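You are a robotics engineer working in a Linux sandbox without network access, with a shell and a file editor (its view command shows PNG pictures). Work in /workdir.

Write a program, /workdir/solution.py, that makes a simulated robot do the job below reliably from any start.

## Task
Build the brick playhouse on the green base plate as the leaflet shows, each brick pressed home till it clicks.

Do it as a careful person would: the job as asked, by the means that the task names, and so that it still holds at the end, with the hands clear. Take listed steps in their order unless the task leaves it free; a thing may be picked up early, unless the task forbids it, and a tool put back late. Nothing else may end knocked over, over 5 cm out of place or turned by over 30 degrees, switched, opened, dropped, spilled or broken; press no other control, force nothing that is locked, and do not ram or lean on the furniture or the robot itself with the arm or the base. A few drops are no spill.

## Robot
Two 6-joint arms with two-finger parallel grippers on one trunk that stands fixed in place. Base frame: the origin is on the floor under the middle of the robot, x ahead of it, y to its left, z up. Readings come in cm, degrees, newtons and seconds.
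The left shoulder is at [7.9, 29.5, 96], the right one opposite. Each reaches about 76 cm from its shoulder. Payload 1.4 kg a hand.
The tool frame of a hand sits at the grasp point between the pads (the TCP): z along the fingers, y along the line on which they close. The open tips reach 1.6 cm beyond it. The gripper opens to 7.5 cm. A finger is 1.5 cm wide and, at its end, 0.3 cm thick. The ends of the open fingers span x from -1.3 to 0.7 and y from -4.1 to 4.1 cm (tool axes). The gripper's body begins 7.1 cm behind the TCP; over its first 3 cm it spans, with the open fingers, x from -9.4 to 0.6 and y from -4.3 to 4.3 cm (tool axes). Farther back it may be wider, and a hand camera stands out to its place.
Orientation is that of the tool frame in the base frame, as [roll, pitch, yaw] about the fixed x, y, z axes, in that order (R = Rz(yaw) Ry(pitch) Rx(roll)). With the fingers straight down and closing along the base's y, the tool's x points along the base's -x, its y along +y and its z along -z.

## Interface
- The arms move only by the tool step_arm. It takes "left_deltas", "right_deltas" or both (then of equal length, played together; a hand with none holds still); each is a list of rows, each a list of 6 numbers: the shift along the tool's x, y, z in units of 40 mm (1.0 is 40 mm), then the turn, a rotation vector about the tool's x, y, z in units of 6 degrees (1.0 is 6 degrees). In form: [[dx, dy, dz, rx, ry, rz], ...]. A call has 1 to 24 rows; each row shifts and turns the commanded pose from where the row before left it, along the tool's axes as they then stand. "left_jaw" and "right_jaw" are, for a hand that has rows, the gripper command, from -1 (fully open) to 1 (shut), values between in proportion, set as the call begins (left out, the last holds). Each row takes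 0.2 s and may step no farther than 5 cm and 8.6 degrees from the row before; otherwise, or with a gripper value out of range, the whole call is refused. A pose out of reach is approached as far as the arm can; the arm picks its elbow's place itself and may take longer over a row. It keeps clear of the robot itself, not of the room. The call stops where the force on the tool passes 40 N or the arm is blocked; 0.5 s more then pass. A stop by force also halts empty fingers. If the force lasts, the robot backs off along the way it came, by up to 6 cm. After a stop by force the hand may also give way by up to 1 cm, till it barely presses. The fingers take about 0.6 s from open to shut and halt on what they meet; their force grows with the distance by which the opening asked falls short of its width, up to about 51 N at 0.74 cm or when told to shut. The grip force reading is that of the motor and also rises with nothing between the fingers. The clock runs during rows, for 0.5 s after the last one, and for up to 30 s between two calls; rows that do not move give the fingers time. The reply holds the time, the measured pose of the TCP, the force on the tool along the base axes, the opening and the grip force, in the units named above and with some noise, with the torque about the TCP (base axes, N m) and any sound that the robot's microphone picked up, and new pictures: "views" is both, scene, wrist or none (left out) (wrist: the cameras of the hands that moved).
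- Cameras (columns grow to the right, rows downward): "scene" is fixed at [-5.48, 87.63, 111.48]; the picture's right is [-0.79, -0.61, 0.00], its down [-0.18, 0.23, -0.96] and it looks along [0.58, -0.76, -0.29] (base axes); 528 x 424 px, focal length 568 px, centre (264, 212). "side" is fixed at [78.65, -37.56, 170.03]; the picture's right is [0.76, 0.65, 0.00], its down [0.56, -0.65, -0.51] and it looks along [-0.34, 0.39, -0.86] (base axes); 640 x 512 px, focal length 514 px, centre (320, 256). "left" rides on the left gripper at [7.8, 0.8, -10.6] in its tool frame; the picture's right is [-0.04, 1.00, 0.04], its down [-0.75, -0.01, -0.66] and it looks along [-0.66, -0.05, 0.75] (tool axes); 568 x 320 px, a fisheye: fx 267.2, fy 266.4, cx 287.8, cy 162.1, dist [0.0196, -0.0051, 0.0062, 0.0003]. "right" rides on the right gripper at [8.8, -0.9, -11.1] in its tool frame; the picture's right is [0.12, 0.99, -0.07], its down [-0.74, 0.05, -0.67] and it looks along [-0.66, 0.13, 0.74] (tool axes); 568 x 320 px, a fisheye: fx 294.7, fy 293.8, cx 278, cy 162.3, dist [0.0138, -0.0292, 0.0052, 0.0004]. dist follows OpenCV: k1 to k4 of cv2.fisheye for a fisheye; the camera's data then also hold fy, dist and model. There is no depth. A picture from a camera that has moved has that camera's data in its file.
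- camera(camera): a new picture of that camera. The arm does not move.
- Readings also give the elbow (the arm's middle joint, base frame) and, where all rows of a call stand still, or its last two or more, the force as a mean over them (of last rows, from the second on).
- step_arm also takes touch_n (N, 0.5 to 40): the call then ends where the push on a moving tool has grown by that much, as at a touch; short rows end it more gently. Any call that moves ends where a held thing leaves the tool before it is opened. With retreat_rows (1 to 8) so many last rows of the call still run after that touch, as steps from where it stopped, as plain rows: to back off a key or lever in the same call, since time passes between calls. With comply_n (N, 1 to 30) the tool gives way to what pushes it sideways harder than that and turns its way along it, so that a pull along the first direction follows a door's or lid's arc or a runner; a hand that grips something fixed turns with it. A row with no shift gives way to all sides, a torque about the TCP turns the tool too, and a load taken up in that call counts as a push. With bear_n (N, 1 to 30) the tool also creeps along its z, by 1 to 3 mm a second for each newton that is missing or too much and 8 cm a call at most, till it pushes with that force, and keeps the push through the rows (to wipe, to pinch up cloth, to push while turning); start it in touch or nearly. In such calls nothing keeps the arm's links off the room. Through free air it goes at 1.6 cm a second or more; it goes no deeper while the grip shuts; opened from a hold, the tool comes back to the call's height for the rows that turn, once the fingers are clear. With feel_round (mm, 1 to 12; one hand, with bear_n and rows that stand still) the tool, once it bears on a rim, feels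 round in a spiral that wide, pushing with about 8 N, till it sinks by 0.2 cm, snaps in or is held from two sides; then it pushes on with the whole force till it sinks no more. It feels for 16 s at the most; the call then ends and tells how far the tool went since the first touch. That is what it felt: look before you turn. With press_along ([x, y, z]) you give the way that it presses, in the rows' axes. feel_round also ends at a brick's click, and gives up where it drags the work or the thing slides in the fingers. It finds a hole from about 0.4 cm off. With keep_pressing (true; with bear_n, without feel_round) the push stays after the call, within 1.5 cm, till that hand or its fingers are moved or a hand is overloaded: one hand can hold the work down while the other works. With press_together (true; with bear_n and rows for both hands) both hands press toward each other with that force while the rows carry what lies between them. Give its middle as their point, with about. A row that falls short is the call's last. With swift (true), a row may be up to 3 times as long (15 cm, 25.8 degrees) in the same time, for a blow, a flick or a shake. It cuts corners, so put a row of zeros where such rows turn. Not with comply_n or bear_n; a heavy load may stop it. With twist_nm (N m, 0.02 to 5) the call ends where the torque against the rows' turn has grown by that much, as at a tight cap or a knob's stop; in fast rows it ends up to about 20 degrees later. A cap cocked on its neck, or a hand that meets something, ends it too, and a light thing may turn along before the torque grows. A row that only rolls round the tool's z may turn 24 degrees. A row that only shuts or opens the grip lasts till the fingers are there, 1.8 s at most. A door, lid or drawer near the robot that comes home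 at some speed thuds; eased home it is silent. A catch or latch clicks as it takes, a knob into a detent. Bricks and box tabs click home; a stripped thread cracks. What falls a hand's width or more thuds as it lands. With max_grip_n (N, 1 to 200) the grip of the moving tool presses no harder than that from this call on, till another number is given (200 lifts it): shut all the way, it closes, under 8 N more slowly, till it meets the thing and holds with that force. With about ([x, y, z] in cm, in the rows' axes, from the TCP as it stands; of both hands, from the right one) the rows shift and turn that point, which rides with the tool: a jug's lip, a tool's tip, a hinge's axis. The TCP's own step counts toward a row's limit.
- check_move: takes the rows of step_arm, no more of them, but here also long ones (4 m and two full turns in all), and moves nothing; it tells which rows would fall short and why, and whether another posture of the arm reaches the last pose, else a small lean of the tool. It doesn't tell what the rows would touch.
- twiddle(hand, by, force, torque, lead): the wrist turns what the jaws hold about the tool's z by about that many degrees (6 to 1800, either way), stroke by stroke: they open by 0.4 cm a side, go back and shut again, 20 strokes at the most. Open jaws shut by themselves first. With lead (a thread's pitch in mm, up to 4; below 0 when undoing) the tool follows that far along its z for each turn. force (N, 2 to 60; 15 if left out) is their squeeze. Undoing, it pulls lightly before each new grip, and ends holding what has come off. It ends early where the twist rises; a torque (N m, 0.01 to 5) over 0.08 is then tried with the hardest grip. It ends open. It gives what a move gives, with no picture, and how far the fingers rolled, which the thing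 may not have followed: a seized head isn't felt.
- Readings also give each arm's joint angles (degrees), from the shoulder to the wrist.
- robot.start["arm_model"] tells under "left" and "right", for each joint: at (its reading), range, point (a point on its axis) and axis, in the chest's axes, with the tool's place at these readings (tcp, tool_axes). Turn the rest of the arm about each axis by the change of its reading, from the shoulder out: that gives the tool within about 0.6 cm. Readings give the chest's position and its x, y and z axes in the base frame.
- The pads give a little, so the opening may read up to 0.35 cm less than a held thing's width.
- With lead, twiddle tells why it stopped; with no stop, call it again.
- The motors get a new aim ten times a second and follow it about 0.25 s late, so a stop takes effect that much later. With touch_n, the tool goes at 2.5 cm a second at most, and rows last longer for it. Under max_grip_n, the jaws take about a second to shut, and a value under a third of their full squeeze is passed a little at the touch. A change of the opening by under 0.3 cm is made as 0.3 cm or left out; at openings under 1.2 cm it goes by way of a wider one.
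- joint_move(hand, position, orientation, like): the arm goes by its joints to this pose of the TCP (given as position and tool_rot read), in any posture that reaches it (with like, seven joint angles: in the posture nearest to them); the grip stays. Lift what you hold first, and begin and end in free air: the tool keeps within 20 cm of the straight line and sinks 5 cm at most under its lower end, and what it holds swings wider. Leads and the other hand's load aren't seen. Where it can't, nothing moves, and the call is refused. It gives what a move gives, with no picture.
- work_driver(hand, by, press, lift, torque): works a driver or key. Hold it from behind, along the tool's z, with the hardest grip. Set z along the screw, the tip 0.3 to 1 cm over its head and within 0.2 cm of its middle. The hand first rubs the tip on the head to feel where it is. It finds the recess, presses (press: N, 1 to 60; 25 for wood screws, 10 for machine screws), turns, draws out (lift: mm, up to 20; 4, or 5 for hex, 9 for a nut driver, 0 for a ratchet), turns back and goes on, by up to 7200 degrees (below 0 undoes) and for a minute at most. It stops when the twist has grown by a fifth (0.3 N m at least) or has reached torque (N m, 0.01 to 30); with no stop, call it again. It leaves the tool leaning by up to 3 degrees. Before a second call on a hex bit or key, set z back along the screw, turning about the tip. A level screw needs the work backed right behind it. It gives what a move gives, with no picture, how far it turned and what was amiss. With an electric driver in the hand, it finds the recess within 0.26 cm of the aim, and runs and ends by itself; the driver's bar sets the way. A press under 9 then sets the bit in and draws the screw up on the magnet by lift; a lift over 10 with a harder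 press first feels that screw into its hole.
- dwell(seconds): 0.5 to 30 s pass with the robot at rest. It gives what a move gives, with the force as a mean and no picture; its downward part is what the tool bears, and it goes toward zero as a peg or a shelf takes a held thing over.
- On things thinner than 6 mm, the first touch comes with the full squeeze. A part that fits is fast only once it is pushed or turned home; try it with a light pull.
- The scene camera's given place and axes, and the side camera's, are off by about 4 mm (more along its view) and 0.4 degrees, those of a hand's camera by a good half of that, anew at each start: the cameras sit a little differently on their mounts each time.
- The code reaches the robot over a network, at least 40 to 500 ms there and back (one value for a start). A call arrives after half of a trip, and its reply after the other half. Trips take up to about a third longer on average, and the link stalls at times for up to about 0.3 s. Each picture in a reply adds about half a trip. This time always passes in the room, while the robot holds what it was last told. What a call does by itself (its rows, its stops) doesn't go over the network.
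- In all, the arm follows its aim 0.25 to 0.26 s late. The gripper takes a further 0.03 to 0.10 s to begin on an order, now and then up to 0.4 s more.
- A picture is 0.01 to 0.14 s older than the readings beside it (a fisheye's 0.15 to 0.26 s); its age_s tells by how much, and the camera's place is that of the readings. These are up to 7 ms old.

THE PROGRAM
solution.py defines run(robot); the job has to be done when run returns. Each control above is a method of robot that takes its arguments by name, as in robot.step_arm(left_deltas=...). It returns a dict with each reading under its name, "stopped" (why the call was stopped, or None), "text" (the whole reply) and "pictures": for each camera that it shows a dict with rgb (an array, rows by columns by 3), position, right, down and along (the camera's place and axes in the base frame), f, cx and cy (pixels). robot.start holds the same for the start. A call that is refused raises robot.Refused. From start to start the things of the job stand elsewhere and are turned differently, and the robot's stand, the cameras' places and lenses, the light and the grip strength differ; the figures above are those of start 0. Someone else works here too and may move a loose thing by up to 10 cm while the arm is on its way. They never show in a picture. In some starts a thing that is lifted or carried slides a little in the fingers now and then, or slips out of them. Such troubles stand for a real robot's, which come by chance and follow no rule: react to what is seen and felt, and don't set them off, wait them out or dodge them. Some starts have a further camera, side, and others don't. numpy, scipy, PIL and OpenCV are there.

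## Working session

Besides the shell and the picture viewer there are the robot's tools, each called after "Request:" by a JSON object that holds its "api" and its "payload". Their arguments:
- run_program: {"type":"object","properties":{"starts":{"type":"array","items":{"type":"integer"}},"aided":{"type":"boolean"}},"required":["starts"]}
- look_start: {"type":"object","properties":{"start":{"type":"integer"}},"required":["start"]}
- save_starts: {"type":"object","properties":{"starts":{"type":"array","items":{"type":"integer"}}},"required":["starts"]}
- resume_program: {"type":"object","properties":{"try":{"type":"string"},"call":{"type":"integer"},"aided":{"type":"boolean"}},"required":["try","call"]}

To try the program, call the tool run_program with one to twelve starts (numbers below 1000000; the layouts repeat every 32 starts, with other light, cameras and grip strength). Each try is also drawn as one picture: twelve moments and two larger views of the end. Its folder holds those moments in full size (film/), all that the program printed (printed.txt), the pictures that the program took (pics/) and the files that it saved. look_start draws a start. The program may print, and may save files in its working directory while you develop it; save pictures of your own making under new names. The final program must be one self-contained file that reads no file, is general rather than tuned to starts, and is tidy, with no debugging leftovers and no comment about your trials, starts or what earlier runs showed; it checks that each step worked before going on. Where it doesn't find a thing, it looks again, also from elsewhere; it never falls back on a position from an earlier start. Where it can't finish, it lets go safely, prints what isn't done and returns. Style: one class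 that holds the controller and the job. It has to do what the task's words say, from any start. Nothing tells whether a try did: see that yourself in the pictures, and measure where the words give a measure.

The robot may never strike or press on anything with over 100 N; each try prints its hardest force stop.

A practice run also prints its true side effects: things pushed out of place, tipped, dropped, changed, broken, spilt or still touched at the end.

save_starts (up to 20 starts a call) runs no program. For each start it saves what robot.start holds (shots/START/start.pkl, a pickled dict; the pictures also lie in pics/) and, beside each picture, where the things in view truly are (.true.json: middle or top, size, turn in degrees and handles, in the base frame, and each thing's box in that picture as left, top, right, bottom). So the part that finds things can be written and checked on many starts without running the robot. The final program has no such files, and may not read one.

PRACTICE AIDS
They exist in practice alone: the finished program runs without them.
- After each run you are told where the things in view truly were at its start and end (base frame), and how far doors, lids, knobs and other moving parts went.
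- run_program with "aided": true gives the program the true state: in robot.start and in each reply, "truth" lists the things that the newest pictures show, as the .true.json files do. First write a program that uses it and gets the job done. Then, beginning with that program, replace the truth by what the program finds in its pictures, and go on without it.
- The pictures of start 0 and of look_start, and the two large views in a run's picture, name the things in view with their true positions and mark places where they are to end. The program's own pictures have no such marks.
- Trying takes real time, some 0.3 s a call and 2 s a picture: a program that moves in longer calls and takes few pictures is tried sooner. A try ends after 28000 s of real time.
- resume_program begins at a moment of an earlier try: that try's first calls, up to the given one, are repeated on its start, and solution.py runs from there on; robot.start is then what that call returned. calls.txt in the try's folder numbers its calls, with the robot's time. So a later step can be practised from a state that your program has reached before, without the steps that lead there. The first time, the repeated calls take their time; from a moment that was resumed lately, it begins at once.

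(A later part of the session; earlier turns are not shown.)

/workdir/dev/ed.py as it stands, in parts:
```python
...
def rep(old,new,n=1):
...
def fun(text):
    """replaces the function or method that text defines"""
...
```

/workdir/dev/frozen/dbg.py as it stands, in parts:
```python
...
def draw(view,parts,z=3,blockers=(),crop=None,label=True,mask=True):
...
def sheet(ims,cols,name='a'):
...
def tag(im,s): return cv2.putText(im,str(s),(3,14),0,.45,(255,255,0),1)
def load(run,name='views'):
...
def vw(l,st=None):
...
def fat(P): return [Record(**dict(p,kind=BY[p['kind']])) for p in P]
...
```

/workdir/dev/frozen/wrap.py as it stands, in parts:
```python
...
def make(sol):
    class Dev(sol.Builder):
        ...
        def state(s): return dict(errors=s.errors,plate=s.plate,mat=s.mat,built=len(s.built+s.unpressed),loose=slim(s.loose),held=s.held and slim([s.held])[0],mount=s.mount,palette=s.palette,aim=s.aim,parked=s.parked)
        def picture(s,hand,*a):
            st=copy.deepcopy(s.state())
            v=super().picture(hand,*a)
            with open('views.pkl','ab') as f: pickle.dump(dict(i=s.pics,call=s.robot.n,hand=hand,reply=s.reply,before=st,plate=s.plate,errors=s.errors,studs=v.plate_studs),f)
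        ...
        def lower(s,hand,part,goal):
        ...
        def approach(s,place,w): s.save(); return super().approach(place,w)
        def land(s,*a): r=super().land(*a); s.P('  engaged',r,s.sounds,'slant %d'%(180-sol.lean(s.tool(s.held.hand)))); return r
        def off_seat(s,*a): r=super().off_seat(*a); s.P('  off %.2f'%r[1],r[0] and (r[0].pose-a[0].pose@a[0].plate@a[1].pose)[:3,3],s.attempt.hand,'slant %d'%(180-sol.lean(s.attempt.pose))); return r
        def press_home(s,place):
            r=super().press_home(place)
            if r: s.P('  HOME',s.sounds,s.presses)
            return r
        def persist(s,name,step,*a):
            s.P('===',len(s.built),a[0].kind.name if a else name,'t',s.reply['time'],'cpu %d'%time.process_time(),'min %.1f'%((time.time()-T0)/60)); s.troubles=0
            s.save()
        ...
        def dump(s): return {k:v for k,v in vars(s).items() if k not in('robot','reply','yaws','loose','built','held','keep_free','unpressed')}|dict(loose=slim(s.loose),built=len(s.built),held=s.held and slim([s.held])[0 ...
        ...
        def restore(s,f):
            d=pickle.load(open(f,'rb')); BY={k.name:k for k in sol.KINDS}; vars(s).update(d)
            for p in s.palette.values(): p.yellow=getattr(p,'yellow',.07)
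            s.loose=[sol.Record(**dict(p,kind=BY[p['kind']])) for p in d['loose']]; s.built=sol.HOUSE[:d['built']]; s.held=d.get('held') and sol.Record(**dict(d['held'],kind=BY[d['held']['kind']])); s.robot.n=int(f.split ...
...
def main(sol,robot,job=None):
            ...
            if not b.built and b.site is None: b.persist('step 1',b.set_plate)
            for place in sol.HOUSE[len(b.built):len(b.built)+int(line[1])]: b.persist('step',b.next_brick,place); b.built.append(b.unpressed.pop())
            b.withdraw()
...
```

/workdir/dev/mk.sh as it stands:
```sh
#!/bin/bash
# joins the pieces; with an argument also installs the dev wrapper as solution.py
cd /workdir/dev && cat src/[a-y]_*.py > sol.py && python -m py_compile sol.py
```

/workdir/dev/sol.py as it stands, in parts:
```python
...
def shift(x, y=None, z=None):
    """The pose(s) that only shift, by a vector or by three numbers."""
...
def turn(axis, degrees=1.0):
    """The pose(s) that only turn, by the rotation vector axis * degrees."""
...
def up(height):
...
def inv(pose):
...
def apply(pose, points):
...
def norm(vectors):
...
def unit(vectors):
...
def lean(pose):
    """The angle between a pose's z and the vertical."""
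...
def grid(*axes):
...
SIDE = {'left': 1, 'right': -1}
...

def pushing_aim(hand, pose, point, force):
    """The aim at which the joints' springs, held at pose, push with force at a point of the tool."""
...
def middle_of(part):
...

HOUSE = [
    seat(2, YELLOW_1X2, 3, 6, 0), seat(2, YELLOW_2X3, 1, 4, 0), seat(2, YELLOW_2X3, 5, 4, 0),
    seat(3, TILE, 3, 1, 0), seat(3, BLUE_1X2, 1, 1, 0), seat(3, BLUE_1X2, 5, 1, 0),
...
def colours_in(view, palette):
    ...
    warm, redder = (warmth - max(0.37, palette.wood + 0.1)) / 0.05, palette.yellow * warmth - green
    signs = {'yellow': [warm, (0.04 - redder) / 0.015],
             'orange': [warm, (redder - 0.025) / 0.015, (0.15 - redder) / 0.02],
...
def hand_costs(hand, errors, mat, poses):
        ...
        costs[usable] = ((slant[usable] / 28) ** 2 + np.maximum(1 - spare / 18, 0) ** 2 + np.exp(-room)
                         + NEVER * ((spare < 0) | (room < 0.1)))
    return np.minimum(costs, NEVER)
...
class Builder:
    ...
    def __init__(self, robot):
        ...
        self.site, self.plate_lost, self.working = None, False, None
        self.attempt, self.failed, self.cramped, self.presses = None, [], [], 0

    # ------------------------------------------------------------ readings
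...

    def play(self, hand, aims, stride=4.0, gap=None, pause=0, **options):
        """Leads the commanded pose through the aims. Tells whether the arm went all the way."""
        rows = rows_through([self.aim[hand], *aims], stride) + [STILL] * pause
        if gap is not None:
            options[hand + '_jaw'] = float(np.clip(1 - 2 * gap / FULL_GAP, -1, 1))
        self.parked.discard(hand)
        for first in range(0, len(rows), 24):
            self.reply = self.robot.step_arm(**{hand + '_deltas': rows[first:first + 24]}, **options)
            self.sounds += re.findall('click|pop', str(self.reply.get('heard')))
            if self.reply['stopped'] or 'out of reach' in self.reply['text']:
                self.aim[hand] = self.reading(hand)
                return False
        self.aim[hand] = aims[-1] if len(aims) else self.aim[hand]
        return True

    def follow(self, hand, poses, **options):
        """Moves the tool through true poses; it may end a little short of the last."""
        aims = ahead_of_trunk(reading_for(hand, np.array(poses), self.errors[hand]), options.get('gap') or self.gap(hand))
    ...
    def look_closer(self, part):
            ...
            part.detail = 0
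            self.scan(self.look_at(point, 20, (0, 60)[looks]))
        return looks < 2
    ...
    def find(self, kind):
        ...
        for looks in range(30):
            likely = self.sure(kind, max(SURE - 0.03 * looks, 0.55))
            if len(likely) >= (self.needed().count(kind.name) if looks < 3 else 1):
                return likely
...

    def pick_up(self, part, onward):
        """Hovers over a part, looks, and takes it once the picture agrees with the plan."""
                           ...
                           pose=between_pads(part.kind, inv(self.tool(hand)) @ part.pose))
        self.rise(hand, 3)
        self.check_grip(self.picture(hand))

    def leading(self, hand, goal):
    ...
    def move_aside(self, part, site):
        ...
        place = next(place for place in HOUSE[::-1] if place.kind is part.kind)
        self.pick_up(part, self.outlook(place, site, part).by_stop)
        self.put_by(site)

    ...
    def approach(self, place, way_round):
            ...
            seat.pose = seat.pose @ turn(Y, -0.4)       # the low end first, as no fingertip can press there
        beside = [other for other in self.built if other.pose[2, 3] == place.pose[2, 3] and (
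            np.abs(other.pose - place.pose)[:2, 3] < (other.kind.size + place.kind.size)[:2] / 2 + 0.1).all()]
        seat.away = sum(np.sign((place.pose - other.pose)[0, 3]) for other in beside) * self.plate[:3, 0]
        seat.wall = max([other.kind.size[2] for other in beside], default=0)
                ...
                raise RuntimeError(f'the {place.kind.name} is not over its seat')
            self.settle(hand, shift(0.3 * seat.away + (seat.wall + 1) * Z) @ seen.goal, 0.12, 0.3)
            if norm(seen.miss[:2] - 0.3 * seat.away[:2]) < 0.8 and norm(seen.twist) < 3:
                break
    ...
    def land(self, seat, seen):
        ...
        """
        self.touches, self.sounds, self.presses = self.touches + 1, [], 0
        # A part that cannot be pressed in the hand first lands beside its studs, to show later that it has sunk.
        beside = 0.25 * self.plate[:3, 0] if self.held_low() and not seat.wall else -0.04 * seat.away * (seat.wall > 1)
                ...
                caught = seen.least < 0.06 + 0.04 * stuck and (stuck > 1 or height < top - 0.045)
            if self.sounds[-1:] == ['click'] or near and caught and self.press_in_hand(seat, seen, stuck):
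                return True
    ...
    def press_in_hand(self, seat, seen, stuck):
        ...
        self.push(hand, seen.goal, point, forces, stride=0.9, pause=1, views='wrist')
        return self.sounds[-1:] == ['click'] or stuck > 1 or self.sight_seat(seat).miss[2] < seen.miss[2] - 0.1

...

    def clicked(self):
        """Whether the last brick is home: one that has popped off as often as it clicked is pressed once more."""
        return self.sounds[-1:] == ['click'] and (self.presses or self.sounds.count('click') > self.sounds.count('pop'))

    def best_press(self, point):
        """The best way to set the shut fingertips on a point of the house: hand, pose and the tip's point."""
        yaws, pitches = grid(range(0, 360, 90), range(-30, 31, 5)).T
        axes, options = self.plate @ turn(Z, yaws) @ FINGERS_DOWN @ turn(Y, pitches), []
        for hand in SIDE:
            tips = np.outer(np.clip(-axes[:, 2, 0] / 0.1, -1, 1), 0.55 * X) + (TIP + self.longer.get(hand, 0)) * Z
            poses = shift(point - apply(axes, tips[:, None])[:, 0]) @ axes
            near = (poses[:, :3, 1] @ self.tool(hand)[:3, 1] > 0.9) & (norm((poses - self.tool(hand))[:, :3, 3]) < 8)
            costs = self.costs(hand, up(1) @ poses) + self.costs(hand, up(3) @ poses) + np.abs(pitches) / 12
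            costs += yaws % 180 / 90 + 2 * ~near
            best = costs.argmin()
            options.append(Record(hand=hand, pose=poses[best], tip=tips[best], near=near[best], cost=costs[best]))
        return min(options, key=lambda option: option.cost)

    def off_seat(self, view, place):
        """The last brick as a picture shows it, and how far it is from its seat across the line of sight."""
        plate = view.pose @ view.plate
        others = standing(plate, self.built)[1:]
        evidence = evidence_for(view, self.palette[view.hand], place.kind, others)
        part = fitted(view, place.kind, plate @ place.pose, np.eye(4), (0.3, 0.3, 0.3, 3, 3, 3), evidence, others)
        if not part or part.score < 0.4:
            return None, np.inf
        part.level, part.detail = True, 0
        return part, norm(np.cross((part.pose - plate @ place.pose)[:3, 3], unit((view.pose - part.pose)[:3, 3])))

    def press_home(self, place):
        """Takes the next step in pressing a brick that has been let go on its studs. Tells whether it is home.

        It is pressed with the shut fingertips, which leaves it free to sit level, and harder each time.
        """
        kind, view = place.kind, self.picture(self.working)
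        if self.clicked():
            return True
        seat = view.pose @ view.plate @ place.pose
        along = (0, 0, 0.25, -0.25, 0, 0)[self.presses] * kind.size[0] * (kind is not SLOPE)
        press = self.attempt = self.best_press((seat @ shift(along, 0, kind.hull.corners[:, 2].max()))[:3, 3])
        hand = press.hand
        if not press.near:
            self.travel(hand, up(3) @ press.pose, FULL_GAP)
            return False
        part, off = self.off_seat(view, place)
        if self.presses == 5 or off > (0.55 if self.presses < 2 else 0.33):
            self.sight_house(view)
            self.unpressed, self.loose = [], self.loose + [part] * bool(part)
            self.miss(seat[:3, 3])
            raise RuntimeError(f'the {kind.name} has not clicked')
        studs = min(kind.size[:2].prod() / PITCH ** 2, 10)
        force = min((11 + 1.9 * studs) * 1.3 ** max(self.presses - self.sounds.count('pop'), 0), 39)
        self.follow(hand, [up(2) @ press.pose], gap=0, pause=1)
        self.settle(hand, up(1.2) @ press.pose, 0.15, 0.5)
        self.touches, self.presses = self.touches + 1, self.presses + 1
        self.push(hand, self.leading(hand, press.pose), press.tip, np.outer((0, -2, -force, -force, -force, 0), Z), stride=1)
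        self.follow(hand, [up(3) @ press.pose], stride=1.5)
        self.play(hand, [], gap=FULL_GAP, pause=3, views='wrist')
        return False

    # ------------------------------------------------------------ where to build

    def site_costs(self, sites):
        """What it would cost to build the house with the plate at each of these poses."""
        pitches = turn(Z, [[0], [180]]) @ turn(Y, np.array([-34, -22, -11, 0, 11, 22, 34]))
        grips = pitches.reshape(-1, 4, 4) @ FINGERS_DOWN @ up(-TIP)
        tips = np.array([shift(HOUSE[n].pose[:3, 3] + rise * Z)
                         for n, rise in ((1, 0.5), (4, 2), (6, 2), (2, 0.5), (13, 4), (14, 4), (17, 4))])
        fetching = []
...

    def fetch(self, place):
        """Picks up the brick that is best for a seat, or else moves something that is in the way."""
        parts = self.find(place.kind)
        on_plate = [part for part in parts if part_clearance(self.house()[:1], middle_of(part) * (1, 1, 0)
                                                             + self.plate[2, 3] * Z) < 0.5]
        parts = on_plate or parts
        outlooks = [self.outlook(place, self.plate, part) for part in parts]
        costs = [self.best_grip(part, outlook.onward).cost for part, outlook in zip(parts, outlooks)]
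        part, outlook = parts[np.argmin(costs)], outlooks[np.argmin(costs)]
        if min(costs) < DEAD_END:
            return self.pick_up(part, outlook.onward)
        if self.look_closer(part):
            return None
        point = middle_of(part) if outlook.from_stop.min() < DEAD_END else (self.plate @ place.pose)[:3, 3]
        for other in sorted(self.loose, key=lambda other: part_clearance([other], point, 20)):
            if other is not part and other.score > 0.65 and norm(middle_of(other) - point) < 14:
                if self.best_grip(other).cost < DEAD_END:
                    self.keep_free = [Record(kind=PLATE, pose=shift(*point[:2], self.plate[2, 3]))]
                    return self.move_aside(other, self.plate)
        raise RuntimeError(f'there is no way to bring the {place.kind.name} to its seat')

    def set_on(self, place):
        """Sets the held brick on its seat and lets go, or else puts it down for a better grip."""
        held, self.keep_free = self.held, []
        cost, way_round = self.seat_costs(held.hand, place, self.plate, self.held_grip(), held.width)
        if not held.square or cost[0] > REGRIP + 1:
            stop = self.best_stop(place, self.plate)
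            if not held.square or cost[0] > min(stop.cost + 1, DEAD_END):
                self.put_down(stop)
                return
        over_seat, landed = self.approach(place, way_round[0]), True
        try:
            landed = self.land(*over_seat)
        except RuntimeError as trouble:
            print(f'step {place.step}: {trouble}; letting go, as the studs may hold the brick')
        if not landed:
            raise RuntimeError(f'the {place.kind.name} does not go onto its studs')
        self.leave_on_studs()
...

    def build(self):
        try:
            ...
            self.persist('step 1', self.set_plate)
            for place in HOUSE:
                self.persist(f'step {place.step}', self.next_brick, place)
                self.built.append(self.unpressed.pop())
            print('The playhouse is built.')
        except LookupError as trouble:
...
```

```bash
cd /workdir/dev; cat > e1.py <<'E'
from ed import *
# reach
rep('''def pushing_aim(''','''def short_of_stretch(hand, pose):
    """The pose, drawn in if it would stretch the arm so far that the elbow might fold the wrong way."""
    joints = joints_for(hand, pose)
    return tool_pose(hand, joints + max(JOINT_LOW[2] - 8 - joints[2], 0) * np.array([0, -0.5, 1, -0.5, 0, 0]))


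def pushing_aim(''')
fun('''
    def play(self, hand, aims, stride=4.0, gap=None, pause=0, **options):
        """Leads the commanded pose through the aims. Tells whether the arm went all the way."""
        aims = [self.aim[hand], *(short_of_stretch(hand, aim) for aim in aims)]
        rows = rows_through(aims, stride) + [STILL] * pause
        if gap is not None:
            options[hand + '_jaw'] = float(np.clip(1 - 2 * gap / FULL_GAP, -1, 1))
        self.parked.discard(hand)
        for first in range(0, len(rows), 24):
            self.reply = self.robot.step_arm(**{hand + '_deltas': rows[first:first + 24]}, **options)
            self.sounds += re.findall('click|pop', str(self.reply.get('heard')))
            if self.reply['stopped'] or 'out of reach' in self.reply['text']:
                self.aim[hand] = self.reading(hand)
                return False
        self.aim[hand] = aims[-1]
        return True
''')
rep('''                         + NEVER * ((spare < 0) | (room < 0.1)))''','''                         + 1.5 * np.maximum(1 - spare / 7, 0) + NEVER * ((spare < 0) | (room < 0.1)))''')
rep('''            self.settle(hand, shift(0.3 * seat.away + (seat.wall + 1) * Z) @ seen.goal, 0.12, 0.3)
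''','''            if slack(hand, reading_for(hand, seen.goal, self.errors[hand])) < -5:
                raise RuntimeError(f'the seat is out of reach with this grip on the {place.kind.name}')
            self.settle(hand, shift(0.3 * seat.away + (seat.wall + 1) * Z) @ seen.goal, 0.12, 0.3)
''')
# sounds
rep('''        self.attempt, self.failed, self.cramped, self.presses = None, [], [], 0
''','''        self.attempt, self.failed, self.cramped, self.landing = None, [], [], None
''')
rep('''        self.touches, self.sounds, self.presses = self.touches + 1, [], 0
''','''        self.touches, self.landing = self.touches + 1, Record(sounds=len(self.sounds), presses=0, pulled=False)
''')
rep("if self.sounds[-1:] == ['click'] or near and caught","if self.clicked() or near and caught")
rep("return self.sounds[-1:] == ['click'] or stuck > 1 or","return self.clicked() or stuck > 1 or")
fun('''
    def clicked(self):
        """Whether the last sound since the last brick came down on the house is a click."""
        return self.sounds[self.landing.sounds:][-1:] == ['click']

    def clicks_due(self):
        """How many clicks are still to be heard: one for each brick on the house, and one more for each pop."""
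        return len(self.built + self.unpressed) + self.sounds.count('pop') - self.sounds.count('click')

    def sticks(self):
        """Whether the house comes along as the held brick is lifted a little; if so, it is set down again."""
        hand = self.held.hand
        before = self.picture(hand, loaded=True)
        self.rise(hand, 1.5)
        view = self.picture(hand, loaded=True)
        pose, studs = fit_house(view, [view.pose @ before.plate], self.built, self.carried(), [0.3])
        if not studs or norm((pose - view.pose @ before.plate)[:3, 3]) > 0.4:
            return False
        self.plate = before.pose @ before.plate
        self.push(hand, before.tool, self.held.pose[:3, 3], -5 * Z, stride=0.6)
        return True
''')
fun('''
    def best_press(self, point):
        """The best way to set the shut fingertips on a point of the house: hand, pose and the tip's point."""
        yaws, pitches = grid(range(0, 360, 90), range(-30, 31, 5)).T
        axes, options = self.plate @ turn(Z, yaws) @ FINGERS_DOWN @ turn(Y, pitches), []
        for hand in SIDE:
            tips = np.outer(np.clip(-axes[:, 2, 0] / 0.1, -1, 1), 0.55 * X) + (TIP + self.longer.get(hand, 0)) * Z
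            poses = shift(point - apply(axes, tips[:, None])[:, 0]) @ axes
            near = (poses[:, :3, 1] @ self.tool(hand)[:3, 1] > 0.9) & (norm((poses - self.tool(hand))[:, :3, 3]) < 8)
            costs = self.costs(hand, up(1) @ poses) + self.costs(hand, up(3) @ poses) + np.abs(pitches) / 12
            costs += yaws % 180 / 90 + 2 * ~near
            best = costs.argmin()
            options.append(Record(hand=hand, pose=poses[best], tip=tips[best], near=near[best], cost=costs[best]))
        return min(options, key=lambda option: option.cost)

    def over_top(self, place, x=0.0, y=0.0):
        """Brings a hand near a point on top of a brick of the house. Gives the way to press there, and a picture."""
        for _ in range(3):
            view = self.picture(self.working)
            point = view.pose @ view.plate @ place.pose @ shift(x, y, place.kind.hull.corners[:, 2].max())
            press = self.attempt = self.best_press(point[:3, 3])
            if press.near:
                return press, view
            self.travel(press.hand, up(3) @ press.pose, FULL_GAP)
        raise RuntimeError(f'no hand gets over the {place.kind.name}')

    def press_down(self, press, kind, harder):
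        """Presses a brick with the shut fingertips, which leaves it free to sit level."""
        hand, studs = press.hand, min(kind.size[:2].prod() / PITCH ** 2, 10)
        force = min((11 + 1.9 * studs) * 1.3 ** harder, 39)
        self.follow(hand, [up(2) @ press.pose], gap=0, pause=1)
        self.settle(hand, up(1.2) @ press.pose, 0.15, 0.5)
        self.touches += 1
        self.push(hand, self.leading(hand, press.pose), press.tip, -np.outer((0, 2, force, force, force, 0), Z), stride=1)
        self.follow(hand, [up(3) @ press.pose], stride=1.5)
        self.play(hand, [], gap=FULL_GAP, pause=3, views='wrist')
''')
fun('''
    def off_seat(self, view, place):
        """The last brick as a picture shows it, and how far it is off its seat: across the line of sight, and upward."""
        plate = view.pose @ view.plate
        others = standing(plate, self.built)[1:]
        evidence = evidence_for(view, self.palette[view.hand], place.kind, others)
        part = fitted(view, place.kind, plate @ place.pose, np.eye(4), (0.3, 0.3, 0.3, 3, 3, 3), evidence, others)
        if not part or part.score < 0.4:
            return None, np.inf, np.inf
        part.level, part.detail, miss = True, 0, (part.pose - plate @ place.pose)[:3, 3]
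        return part, norm(np.cross(miss, unit((view.pose - part.pose)[:3, 3]))), miss[2]
''')
fun('''
    def press_home(self, place):
        """Takes the next step in pressing a brick that has been let go on its studs. Tells whether it is home.

        Where clicks are still due, the one that was heard may have been another brick's, so the picture has to agree.
        """
        kind, landing = place.kind, self.landing
        if self.clicked() and self.clicks_due() <= 0:
            return True
        heard = self.sounds[landing.sounds:]
        along = (0, 0, 0.25, -0.25, 0, 0)[landing.presses] * kind.size[0] * (kind is not SLOPE)
        press, view = self.over_top(place, along)
        part, off, height = self.off_seat(view, place)
        if height < 0.07 and off < 0.55 and landing.presses > (0 if self.clicked() else 1 if 'click' in heard else 4):
            return True
        if landing.presses == 5 and landing.pulled and off < 0.55:
            return True
        if landing.presses == 5 or off > (0.55 if landing.presses < 2 or landing.pulled else 0.33):
            self.sight_house(view)
            self.unpressed, self.loose = [], self.loose + [part] * bool(part)
            self.miss(press.pose[:3, 3])
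            raise RuntimeError(f'the {kind.name} has not clicked')
        landing.presses += 1
        self.press_down(press, kind, max(landing.presses - 1 - heard.count('pop'), 0))
        return False

    def press_again(self, places):
        """Takes the next step in pressing bricks of which one has popped loose. Tells whether that is over."""
        if self.clicks_due() <= 0 or not places:
            return True
        place = places.pop(0)
        for top in self.built[::-1]:
            point, half = (inv(top.pose) @ place.pose)[:2, 3], top.kind.size[:2] / 2
            if (np.abs(point) < half + 0.1).all():
                break
        point = np.clip(point, PITCH / 2 - half, half - PITCH / 2) * (top.kind is not SLOPE)
        self.press_down(self.over_top(top, *point)[0], top.kind, 1 if top is place else 2)
        return False
''')
fun('''
    def fetch(self, place):
        """Picks up the brick that is best for a seat, or else deals with something that is in the way."""
        parts = self.find(place.kind)
        on_plate = [part for part in parts if part_clearance(self.house()[:1], middle_of(part) * (1, 1, 0)
                                                             + self.plate[2, 3] * Z) < 0.5]
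        parts = on_plate or parts
        outlooks = [self.outlook(place, self.plate, part) for part in parts]
        costs = [self.best_grip(part, outlook.onward).cost for part, outlook in zip(parts, outlooks)]
        part, outlook = parts[np.argmin(costs)], outlooks[np.argmin(costs)]
        if min(costs) < DEAD_END:
            self.grasp(part, outlook.onward)
            if on_plate and self.landing and self.sticks():
                self.leave_on_studs()
                self.unpressed, self.landing.presses, self.landing.pulled = [place], 2, True
            else:
                self.lift()
        elif not self.look_closer(part):
            self.make_way(part, middle_of(part) if outlook.from_stop.min() < DEAD_END else (self.plate @ place.pose)[:3, 3])

    def make_way(self, part, point):
        """Deals with the nearest thing that may keep a hand with a part from a point: moves it, or finds it is not there."""
        for other in sorted(self.loose, key=lambda other: part_clearance([other], point, 20)):
            if other is part or norm(middle_of(other) - point) > 14:
                continue
            if other.score < 0.65:
                if not self.look_closer(other):
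                    self.loose = [kept for kept in self.loose if kept is not other]
                return
            if self.best_grip(other).cost < DEAD_END:
                self.keep_free = [Record(kind=PLATE, pose=shift(*point[:2], self.plate[2, 3]))]
                self.move_aside(other, self.plate)
                return
        self.doubts = []
        raise RuntimeError(f'there is no way to bring the {part.kind.name} to its seat')
''')
rep("def pick_up(self, part, onward):","def grasp(self, part, onward):")
rep('''        self.rise(hand, 3)
        self.check_grip(self.picture(hand))
''','''
    def lift(self):
        self.rise(self.held.hand, 3)
        self.check_grip(self.picture(self.held.hand))
''')
rep('''        self.pick_up(part, self.outlook(place, site, part).by_stop)
''','''        self.grasp(part, self.outlook(place, site, part).by_stop)
        self.lift()
''')
rep('''        if not landed:
            raise''','''        if not landed and not self.sticks():
            raise''')
rep('''            for place in HOUSE:
                self.persist(f'step {place.step}', self.next_brick, place)
                self.built.append(self.unpressed.pop())
''','''            for place in HOUSE:
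                self.add_brick(place)
''')
rep('''    def build(self):''','''    def add_brick(self, place):
        """Fills a seat. If that makes another brick pop loose, those round it are pressed till it has clicked again."""
        due = self.clicks_due()
        self.persist(f'step {place.step}', self.next_brick, place)
        self.built.append(self.unpressed.pop())
        if self.clicks_due() > due:
            beside = [other for other in self.built[-2::-1] if touching(other, place)]
            self.persist(f'step {place.step}', self.press_again, beside + [place])

    def build(self):''')
rep('''        beside = [other for other in self.built if other.pose[2, 3] == place.pose[2, 3] and (
            np.abs(other.pose - place.pose)[:2, 3] < (other.kind.size + place.kind.size)[:2] / 2 + 0.1).all()]
''','''        beside = [other for other in self.built if other.pose[2, 3] == place.pose[2, 3] and touching(other, place)]
''')
rep('''HOUSE = [
''','''def touching(one, other):
    """Whether the parts in two seats touch."""
    apart = (one.pose - other.pose)[:3, 3] + (one.kind.size - other.kind.size) * Z / 2
    return (np.abs(apart) < (one.kind.size + other.kind.size) / 2 + 0.1).all()


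HOUSE = [
''')
# looking
rep('''    signs = {'yellow': [warm, (0.04 - redder) / 0.015],''','''    signs = {'yellow': [warm, warm + (redder + 0.005) / 0.012, (0.04 - redder) / 0.015],''')
rep("self.scan(self.look_at(point, 20, (0, 60)[looks]))","self.scan(self.look_at(point, 20, next(self.yaws)))")
rep('''            likely = self.sure(kind, max(SURE - 0.03 * looks, 0.55))
''','''            self.doubts *= looks % 6 < 5
            likely = self.sure(kind, max(SURE - 0.03 * looks, 0.55 - 0.002 * looks))
''')
E
python e1.py; sh mk.sh; python lint.py
```

```text
attrs set() long 8 lines 2150
```

```bash
cd /workdir/dev; python ed.py find add_brick clicks_due | head -60; grep -n "presses\b" src/*.py | grep -v landing; grep -n "pick_up" src/*.py wrap.py *.py | head; cat go.sh; cat lint.py
```

```text
    def find(self, kind):
        """The loose bricks of a kind, after a search if any are missing."""
        for looks in range(30):
            self.doubts *= looks % 6 < 5
            likely = self.sure(kind, max(SURE - 0.03 * looks, 0.55 - 0.002 * looks))
            if len(likely) >= (self.needed().count(kind.name) if looks < 3 else 1):
                return likely
            self.look_further([kind])
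        raise LookupError(f'no {kind.name} is to be found')

    def add_brick(self, place):
        """Fills a seat. If that makes another brick pop loose, those round it are pressed till it has clicked again."""
        due = self.clicks_due()
        self.persist(f'step {place.step}', self.next_brick, place)
        self.built.append(self.unpressed.pop())
        if self.clicks_due() > due:
            beside = [other for other in self.built[-2::-1] if touching(other, place)]
            self.persist(f'step {place.step}', self.press_again, beside + [place])

    def clicks_due(self):
        """How many clicks are still to be heard: one for each brick on the house, and one more for each pop."""
        return len(self.built + self.unpressed) + self.sounds.count('pop') - self.sounds.count('click')

src/k_moves.py:11:    """Finds the bricks with the hands' cameras and presses them onto the plate in the leaflet's order.
wrap.py:30:        def pick_up(s,part,onward):
wrap.py:31:            s.P('pick',part.kind.name,sol.middle_of(part),'lean %d sc %.2f'%(sol.lean(part.pose),part.score)); super().pick_up(part,onward)
e1.py:188:rep("def pick_up(self, part, onward):","def grasp(self, part, onward):")
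e1.py:196:rep('''        self.pick_up(part, self.outlook(place, site, part).by_stop)
wrap.py:30:        def pick_up(s,part,onward):
wrap.py:31:            s.P('pick',part.kind.name,sol.middle_of(part),'lean %d sc %.2f'%(sol.lean(part.pose),part.score)); super().pick_up(part,onward)
#!/bin/bash
# freezes the present source for a run
cd /workdir/dev && sh mk.sh && mkdir -p frozen && cp sol.py wrap.py dbg.py frozen/ && sed -i "s#sys.path.insert(0,'/workdir/dev')#pass#" frozen/dbg.py && rm -f STOP && cat > /workdir/solution.py <<'F'
import sys; sys.path.insert(0,'/workdir/dev/frozen')
import sol, wrap
def run(robot):
    wrap.main(sol, robot)
F
import ast,builtins,re,symtable,sys
src=open(sys.argv[1] if len(sys.argv)>1 else '/workdir/dev/sol.py').read(); top=symtable.symtable(src,'s','exec')
G={s.get_name() for s in top.get_symbols() if s.is_assigned() or s.is_imported() or s.is_namespace()}
def walk(t):
    for s in t.get_symbols():
        if s.is_global() and s.is_referenced() and s.get_name() not in G and not hasattr(builtins,s.get_name()): print('undefined',t.get_name(),s.get_name())
    for c in t.get_children(): walk(c)
walk(top)
for n in G|set(re.findall(r'def (\w+)',src)):
    if len(re.findall(r'\b%s\b'%n,src))<2 and n not in('run','__init__'): print('unused',n)
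T=ast.parse(src); st={n.attr for n in ast.walk(T) if isinstance(n,ast.Attribute) and isinstance(n.ctx,ast.Store) and getattr(n.value,'id','')=='self'}|set(re.findall(r'    def (\w+)',src))
print('attrs',{n.attr for n in ast.walk(T) if isinstance(n,ast.Attribute) and getattr(n.value,'id','')=='self'}-st,'long',sum(len(l)>124 for l in src.split('\n')),'lines',src.count('\n'))
```

```bash
cd /workdir/dev; cat > e2.py <<'E'
from ed import *
rep('''            self.doubts *= looks % 6 < 5
''','''            if looks % 6 == 5:
                self.doubts = []
''')
s=open('wrap.py').read()
def r(a,b):
    global s
    assert a in s,a
    s=s.replace(a,b)
r('def pick_up(s,','def grasp(s,'); r('super().pick_up(','super().grasp(')
r("s.P('  engaged',r,s.sounds,","s.P('  engaged',r,s.sounds[s.landing.sounds:],")
r("s.P('  HOME',s.sounds,s.presses)","s.P('  due %d HOME'%s.clicks_due(),s.sounds[s.landing.sounds:],s.landing.presses)")
r("        def persist(s,name,step,*a):\n","""        def sticks(s): r=super().sticks(); s.P('  STICKS',r); return r
        def press_again(s,places):
            n=[[p is q for q in sol.HOUSE].index(True) for p in places[:1]]; r=super().press_again(places)
            if not r: s.P('  AGAIN',n[0],'due',s.clicks_due())
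            return r
        def persist(s,name,step,*a):
            if step==s.press_again: return super().persist(name,step,*a)
""")
r("b.persist('step',b.next_brick,place); b.built.append(b.unpressed.pop())","b.add_brick(place)")
r("            for p in s.palette.values()","            if 'landing' not in d: s.sounds=['click']*d['built']\n            for p in s.palette.values()")
open('wrap.py','w').write(s)
s=open('../sm').read()
r("            if 'HOME' in l and","            if 'AGAIN' in l: s+=' A%s/%s'%(l.split()[-3],l.split()[-1])\n            if 'STICKS' in l: s+='K'+l.split()[-1][0].lower()\n            if 'HOME' in l and 'due 0' not in l and 'due' in l: s+='(due%s)'%l.split()[2]\n            if 'HOME' in l and")
r("'h[3-9]|T|#|W'","'h[3-9]|T|#|W|A|K|due'")
open('../sm','w').write(s)
E
python e2.py; sh mk.sh; python lint.py
cat > t1.py <<'E'
from dbg import *
L=first('033_start282',89)
for i in (86,87,88):
    l=L[i]; v=vw(l); st=L[86]['before']; pal=st['palette'][v.hand]
    P=find_bricks(v,pal,st['mat'],standing(st['plate'],HOUSE[:8]),[],[Record(**dict(vars(p),detail=0)) if p.kind is YELLOW_1X6 else p for p in fat(st['loose'])],KINDS)
    print(i,[(p.kind.name,middle_of(p).round(1).tolist(),round(float(p.score),2),round(lean(p.pose))) for p in P if p.kind.colour=='yellow'])
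p=PARKED['left']; print(np.abs(short_of_stretch('left',p)-p).max())
for n,pl in enumerate(HOUSE): print(n,[m for m in range(n)[::-1] if touching(HOUSE[m],pl)],end='; ')
E
python t1.py
```

```text
attrs set() long 8 lines 2151
86 [('yellow 2x3 brick', [17.8, -23.8, 77.9], 0.5, 163), ('yellow 2x3 brick', [26.2, 33.7, 75.4], 0.84, 2), ('yellow 1x6 brick', [20.0, -13.5, 75.0], 0.64, 178)]
87 [('yellow 2x3 brick', [17.8, -23.8, 77.9], 0.5, 163), ('yellow 2x3 brick', [26.2, 33.7, 75.4], 0.84, 2), ('yellow 1x6 brick', [20.5, -13.8, 75.3], 0.82, 1)]
88 [('yellow 1x6 brick', [20.2, -13.4, 75.5], 0.74, 1), ('yellow 2x3 brick', [26.2, 33.7, 75.4], 0.84, 2)]
2.842170943040401e-14
0 []; 1 [0]; 2 [0]; 3 []; 4 [3]; 5 [3]; 6 []; 7 [2, 1, 0]; 8 [7]; 9 [1]; 10 [2]; 11 [10, 9, 8]; 12 [11]; 13 [12, 11]; 14 [12, 11]; 15 [13, 12]; 16 [15, 14, 12]; 17 [16, 15]; 
```

```bash
cd /workdir/dev; cat > t1.py <<'E'
from dbg import *
L=first('033_start282',87)
l=L[86]; v=vw(l); st=l['before']; pal=st['palette'][v.hand]
old=[p for p in fat(st['loose']) if p.kind is YELLOW_1X6][0]
ev=colours_in(v,pal)['yellow']*v.open
q=refine(v,old.kind,old.pose,old.level,ev,[],2); print(old.level,q.score,middle_of(q),lean(q.pose),q.seen,st['mat'].pose[2,3],off_mat(st['mat'],middle_of(q)))
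best=max((refine(v,old.kind,shift(x,y,z)@old.pose@turn(Z,a),False,ev,[],2) for x,y,z,a in grid((-.5,0,.5),(-.5,0,.5),(0,-.5),(-5,0,5))),key=lambda p:p.score); print(best.score,middle_of(best),lean(best.pose))
sheet([draw(v,[p],2.2,crop=(200,80,190,90)) for p in (old,q,best)],3)
E
python t1.py
```

```text
False 0.5605631229215291 [ 20.35 -13.52  75.15] 14.692242772900565 0.8928571428571429 75.08764794694163 1.3097742887363921
0.7016536104835778 [ 20.02 -13.45  75.07] 0.40119501306035527
```

View /workdir/v/a.png

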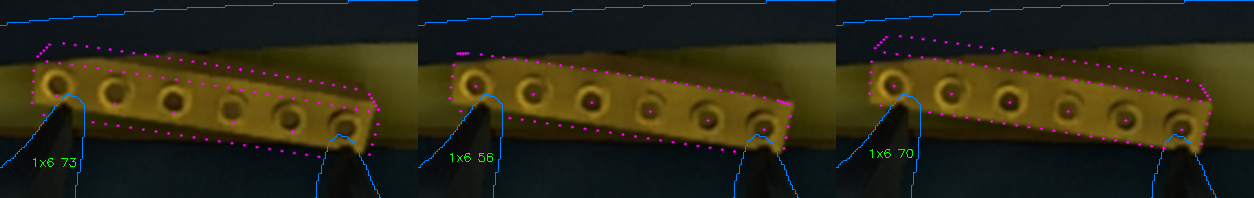

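```bash
cd /workdir/dev; python ed.py past_hand behind; grep -n "^BEAM" -A2 src/*.py; cat > t1.py <<'E'
from dbg import *
ims=[]
for run in ('033_start282','033_start291','030_start195','031_start227','031_start259','031_start250','033_start268','030_start202'):
    n=0
    for l in load(run):
        h=l['hand']; c=l['reply']['pictures'][h]['position']
        if l['before']['palette'] and c[0]<19 and abs(c[1])<42 and l['reply'][h+'_position'][2]<85 and n<2:
            n+=1; ims.append(tag(draw(vw(l),[],.5),run[-3:]+' %d'%l['i']))
sheet(ims[:12],4)
E
python t1.py
```

```text
def past_hand(view, gap):
    """The pixels that show neither the robot, with its fingers that far apart, nor the lens's dim rim."""
    shapes = finger_shapes(gap) + [PALM]
    hand = paint(view, [apply(view.tool, np.vstack([s, (s + s[:, None]).reshape(-1, 3) / 2])) for s in shapes])
    rows, columns = np.indices(hand.shape)
    hand |= np.hypot(columns - view.lens['cx'], rows - view.lens['cy']) > 1.05 * view.lens['f']
    below = on_level(view, np.dstack([columns, rows]).reshape(-1, 2), BEAM.corners[:, 2].min() - 4)
    hand |= behind(BEAM, below, view.pose[:3, 3], 0).reshape(hand.shape)
    return ndimage.binary_erosion(~hand, iterations=3)

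def behind(body, points, eye, margin):
    """Which points a convex body, grown by a margin, hides from the eye."""
    normals, offsets = body.planes[:, :3], body.planes[:, 3:] - margin
    start, end = normals @ points.T + offsets, normals @ eye[:, None] + offsets
    crossing = start / (start - end + 1e-12)
    enters = np.where(start > end, crossing, 0).max(axis=0)
    leaves = np.where(start > end, 1, crossing).min(axis=0)
    return enters < leaves

src/b_parts.py:56:BEAM = solid(grid((-20, 15.6), (-43.3, 43.3), (80, 85)))    # what the arms stand on
src/b_parts.py-57-
src/b_parts.py-58-
```

View /workdir/v/a.png

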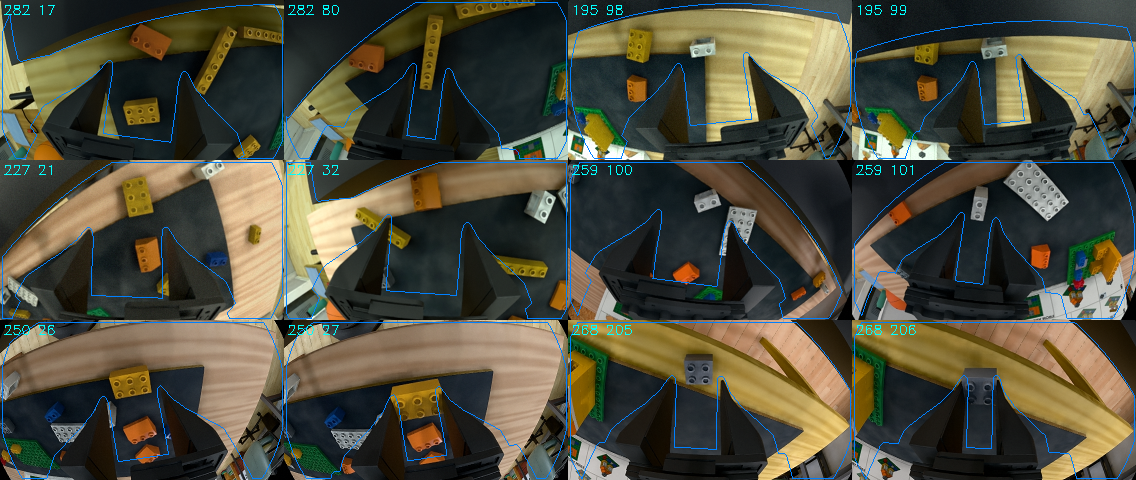

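```bash
cd /workdir/dev; python - <<'E'
from ed import *
rep("(-20, 15.6), (-43.3, 43.3)","(-20, 16.2), (-43.3, 43.3)")
E
sh go.sh; ls ../runs/033_start273/state*; cat > t1.py <<'E'
from dbg import *
d=pickle.load(open(sorted(glob.glob('/workdir/runs/033_start273/state20*.pkl'))[-1],'rb'))
c=[c for c in load('033_start273','calls') if c['n']==214][0]
d['aim']['left']=c['aim']; d.update(held=None,sounds=['click']*3+['pop'],landing=Record(sounds=2,presses=0,pulled=False))
pickle.dump(d,open('/workdir/dev/state214.pkl','wb'))
E
python t1.py; echo "/workdir/dev/state214.pkl 1" > resume.txt
cat > ../solution.py <<'F'
import sys; sys.path.insert(0,'/workdir/dev/frozen')
import sol, wrap
def job(b):
    H=sol.HOUSE; b.unpressed=[H[2]]
    b.persist('s',b.next_brick,H[2]); b.built.append(b.unpressed.pop())
    b.persist('s',b.press_again,[H[0],H[2]])
    b.built.pop(); v=b.picture('left'); b.loose.append(b.off_seat(v,H[2])[0])
    b.add_brick(H[2]); b.add_brick(H[3]); b.withdraw()
def run(robot):
    wrap.main(sol, robot, job)
F
```

```text
../runs/033_start273/state.pkl
../runs/033_start273/state0.pkl
../runs/033_start273/state135.pkl
../runs/033_start273/state144.pkl
../runs/033_start273/state155.pkl
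../runs/033_start273/state165.pkl
../runs/033_start273/state175.pkl
../runs/033_start273/state2.pkl
../runs/033_start273/state203.pkl
../runs/033_start273/state259.pkl
../runs/033_start273/state294.pkl
../runs/033_start273/state39.pkl
```

Request:
{"api": "resume_program", "payload": {"try": "033_start273", "call": 214, "aided": true}}

```text
start 273: the program ran to its end; ended at 576 s after 33 calls; force stops 0; side effects: playhouse is still touched; picture: runs/034_start273/film.png
truly, at the start (base frame, cm): green base plate middle [61.5, -1.2, 76.0], turned -93.0 degrees; yellow two-by-three brick middle [62.7, 36.0, 76.7], turned 96.0 degrees; yellow two-by-three brick middle [51.6, 10.2, 76.7], turned 155.0 degrees; yellow one-by-two brick middle [51.7, 44.8, 75.8], turned -54.0 degrees; grey two-by-two building tile middle [71.8, -32.5, 75.8], turned -23.0 degrees; blue one-by-two brick middle [43.1, 38.7, 76.7], turned 24.0 degrees; blue one-by-two brick middle [67.2, 9.9, 76.7], turned 32.0 degrees; yellow one-by-six brick middle [51.7, -41.4, 76.7], turned 52.0 degrees; red round brick middle [47.3, -22.4, 76.2], turned 131.0 degrees; yellow one-by-six brick middle [55.9, -17.5, 76.7], turned 122.0 degrees; white one-by-two window frame middle [39.2, 23.0, 75.4], turned -73.0 degrees; white one-by-two window frame middle [52.0, 4.3, 77.6], turned 177.0 degrees; white three-by-six building plate middle [57.6, 19.7, 76.0], turned 71.0 degrees; yellow two-by-three brick middle [49.3, -31.2, 76.6], turned -126.0 degrees; orange two-by-three sloped brick middle [65.5, -14.3, 76.7], turned 118.0 degrees; orange two-by-three sloped brick middle [63.2, -46.9, 75.8], turned 119.0 degrees
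truly, at the end (base frame, cm): green base plate middle [52.7, 13.0, 76.1], turned -85.0 degrees; yellow two-by-three brick middle [62.7, 36.0, 76.7], turned 96.0 degrees; yellow two-by-three brick middle [54.7, 18.0, 77.3], turned 4.0 degrees; yellow one-by-two brick middle [56.5, 14.9, 77.3], turned -86.0 degrees; grey two-by-two building tile middle [71.8, -32.5, 75.8], turned -23.0 degrees; blue one-by-two brick middle [43.1, 38.7, 76.7], turned 24.0 degrees; blue one-by-two brick middle [57.1, 39.3, 76.7], turned 20.0 degrees; yellow one-by-six brick middle [51.7, -41.4, 76.7], turned 52.0 degrees; red round brick middle [47.1, -22.4, 76.2], turned 132.0 degrees; yellow one-by-six brick middle [55.9, -17.5, 76.7], turned 122.0 degrees; white one-by-two window frame middle [39.2, 23.0, 75.4], turned -73.0 degrees; white one-by-two window frame middle [51.4, 38.2, 77.6], turned 159.0 degrees; white three-by-six building plate middle [64.2, 25.9, 76.0], turned -40.0 degrees; yellow two-by-three brick middle [55.2, 11.6, 77.3], turned -175.0 degrees; orange two-by-three sloped brick middle [65.5, -14.3, 76.7], turned 118.0 degrees; orange two-by-three sloped brick middle [63.2, -46.9, 75.8], turned 119.0 degrees
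built 2
```

```bash
cd /workdir; ./lg 034 | head -50; cat runs/034*/tb.txt | tail -5
```

```text
[214|50] === 2 yellow 2x3 brick t 510.1 cpu 1 min 13.8
[215|51] off .02 [ .02 .01 -.04] left slant 4
[221|52] off .02 [ .02 .02 -.05] left slant 4
[229|53] off .02 [ .02 .02 -.03] left slant 9
[229|53] due 1 HOME ['click', 'pop'] 2
[233|54] heard click
[235|54] AGAIN 0 due 0
[235|55] off .31 [ .04 .32 -.05] left slant 4
[235|55] === 2 yellow 2x3 brick t 557.1 cpu 2 min 15.6
[235|55] pick yellow 2x3 brick [55. 11.78 77.33] lean 8 sc .76
[246|56] grip left sc .91 slant 10 miss [ .03 -.11 .11] {'left': -.34}
EXC TypeError("make.<locals>.Dev.picture() got an unexpected keyword argument 'loaded'")
[247|56] END built 2 t 575.4 cpu 3 MB 194
    def sticks(s): r=super().sticks(); s.P('  STICKS',r); return r
                     ~~~~~~~~~~~~~~^^
  File "/workdir/dev/frozen/sol.py", line 1828, in sticks
    before = self.picture(hand, loaded=True)
TypeError: make.<locals>.Dev.picture() got an unexpected keyword argument 'loaded'
```

```bash
cd /workdir/dev; sed -i 's/def picture(s,hand,\*a):/def picture(s,hand,*a,**k):/; s/super().picture(hand,\*a)/super().picture(hand,*a,**k)/' wrap.py; cp wrap.py frozen/
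```

```text
(no output)
```

Request:
{"api": "resume_program", "payload": {"try": "033_start273", "call": 214, "aided": true}}

```text
start 273: the program ran to its end; ended at 715 s after 90 calls; force stops 0; side effects: none; picture: runs/035_start273/film.png
truly, at the start (base frame, cm): green base plate middle [61.5, -1.2, 76.0], turned -93.0 degrees; yellow two-by-three brick middle [62.7, 36.0, 76.7], turned 96.0 degrees; yellow two-by-three brick middle [51.6, 10.2, 76.7], turned 155.0 degrees; yellow one-by-two brick middle [51.7, 44.8, 75.8], turned -54.0 degrees; grey two-by-two building tile middle [71.8, -32.5, 75.8], turned -23.0 degrees; blue one-by-two brick middle [43.1, 38.7, 76.7], turned 24.0 degrees; blue one-by-two brick middle [67.2, 9.9, 76.7], turned 32.0 degrees; yellow one-by-six brick middle [51.7, -41.4, 76.7], turned 52.0 degrees; red round brick middle [47.3, -22.4, 76.2], turned 131.0 degrees; yellow one-by-six brick middle [55.9, -17.5, 76.7], turned 122.0 degrees; white one-by-two window frame middle [39.2, 23.0, 75.4], turned -73.0 degrees; white one-by-two window frame middle [52.0, 4.3, 77.6], turned 177.0 degrees; white three-by-six building plate middle [57.6, 19.7, 76.0], turned 71.0 degrees; yellow two-by-three brick middle [49.3, -31.2, 76.6], turned -126.0 degrees; orange two-by-three sloped brick middle [65.5, -14.3, 76.7], turned 118.0 degrees; orange two-by-three sloped brick middle [63.2, -46.9, 75.8], turned 119.0 degrees
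truly, at the end (base frame, cm): green base plate middle [51.9, 13.5, 76.0], turned -86.0 degrees; yellow two-by-three brick middle [62.7, 36.0, 76.7], turned 96.0 degrees; yellow two-by-three brick middle [53.9, 18.5, 77.3], turned 4.0 degrees; yellow one-by-two brick middle [55.8, 15.4, 77.3], turned -86.0 degrees; grey two-by-two building tile middle [48.6, 14.9, 76.5], turned 94.0 degrees; blue one-by-two brick middle [57.1, 39.3, 76.7], turned 20.0 degrees; yellow one-by-six brick middle [51.7, -41.4, 76.7], turned 52.0 degrees; red round brick middle [47.0, -22.4, 76.2], turned 132.0 degrees; yellow one-by-six brick middle [55.9, -17.5, 76.7], turned 122.0 degrees; white one-by-two window frame middle [39.2, 23.0, 75.4], turned -73.0 degrees; white one-by-two window frame middle [51.4, 38.2, 77.6], turned 159.0 degrees; white three-by-six building plate middle [64.2, 25.9, 76.0], turned -40.0 degrees; yellow two-by-three brick middle [54.4, 12.1, 77.3], turned -176.0 degrees; orange two-by-three sloped brick middle [65.5, -14.3, 76.7], turned 118.0 degrees; orange two-by-three sloped brick middle [63.2, -46.9, 75.8], turned 119.0 degrees; orange two-by-three sloped brick middle [47.9, 28.1, 76.7], turned 135.0 degrees
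built 4
```

```bash
cd /workdir; ./lg 035 | tail -n +5 | head -50; cat runs/035*/tb.txt | tail -5
```

```text
[229|53] due 1 HOME ['click', 'pop'] 2
[232|54] heard click
[234|54] AGAIN 0 due 0
[234|55] off .30 [ .01 .33 -.08] left slant 4
[234|55] === 2 yellow 2x3 brick t 555.5 cpu 1 min 1.9
[234|55] pick yellow 2x3 brick [54.98 11.77 77.31] lean 8 sc .77
[239|56] grip left sc .90 slant 11 miss [. .13 .13] {'left': -.34}
[244|58] STICKS True
[246|58] heard pop
[248|59] off .03 [ .03 .01 -.02] left slant 10
[248|59] due 1 HOME ['click', 'pop', 'click', 'pop'] 2
[253|60] AGAIN 0 due 1
[259|61] AGAIN 2 due 0
[259|61] === 3 grey tile t 606.9 cpu 3 min 4.1
[259|61] pick grey tile [ 71.9 -32.78 75.98] lean 0 sc .80
[267|62] grip right sc .76 slant 45 miss [ .05 .02 -.04] {'left': -.34, 'right': -.05}
[270|63] put down [49.89 -1.21 75.86] lean 0 tip 0
[276|64] pick grey tile [49.89 -1.21 76.18] lean 0 sc .80
[283|65] grip left sc .76 slant 11 miss [.08 .07 .28] {'left': -.14, 'right': -.05}
[288|67] seat [ .07 -.2 2.39] aside [ .1 -.07] rot [ .6 -.5 .9] Fz .7
[290|68] seat [ .14 -.12 .33] aside [ .14 -.13] rot [ . .5 -.1] Fz 4.1
[291|69] seat [.01 .04 .22] aside [ .01 -.01] rot [-.1 .2 -.1] Fz 3.1
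[292|69] engaged True [] slant 10
[296|70] off .14 [.01 .11 .12] left slant 0
[301|70] heard click
[303|70] due 0 HOME ['click'] 1
[304|70] END built 4 t 714.7 cpu 8 MB 214cat: 'runs/035*/tb.txt': No such file or directory
```

```bash
cd /workdir; sh dev/go.sh; df -h /workdir | tail -1
```

```text
/dev/vda        252G   14G   69G  17% /
```

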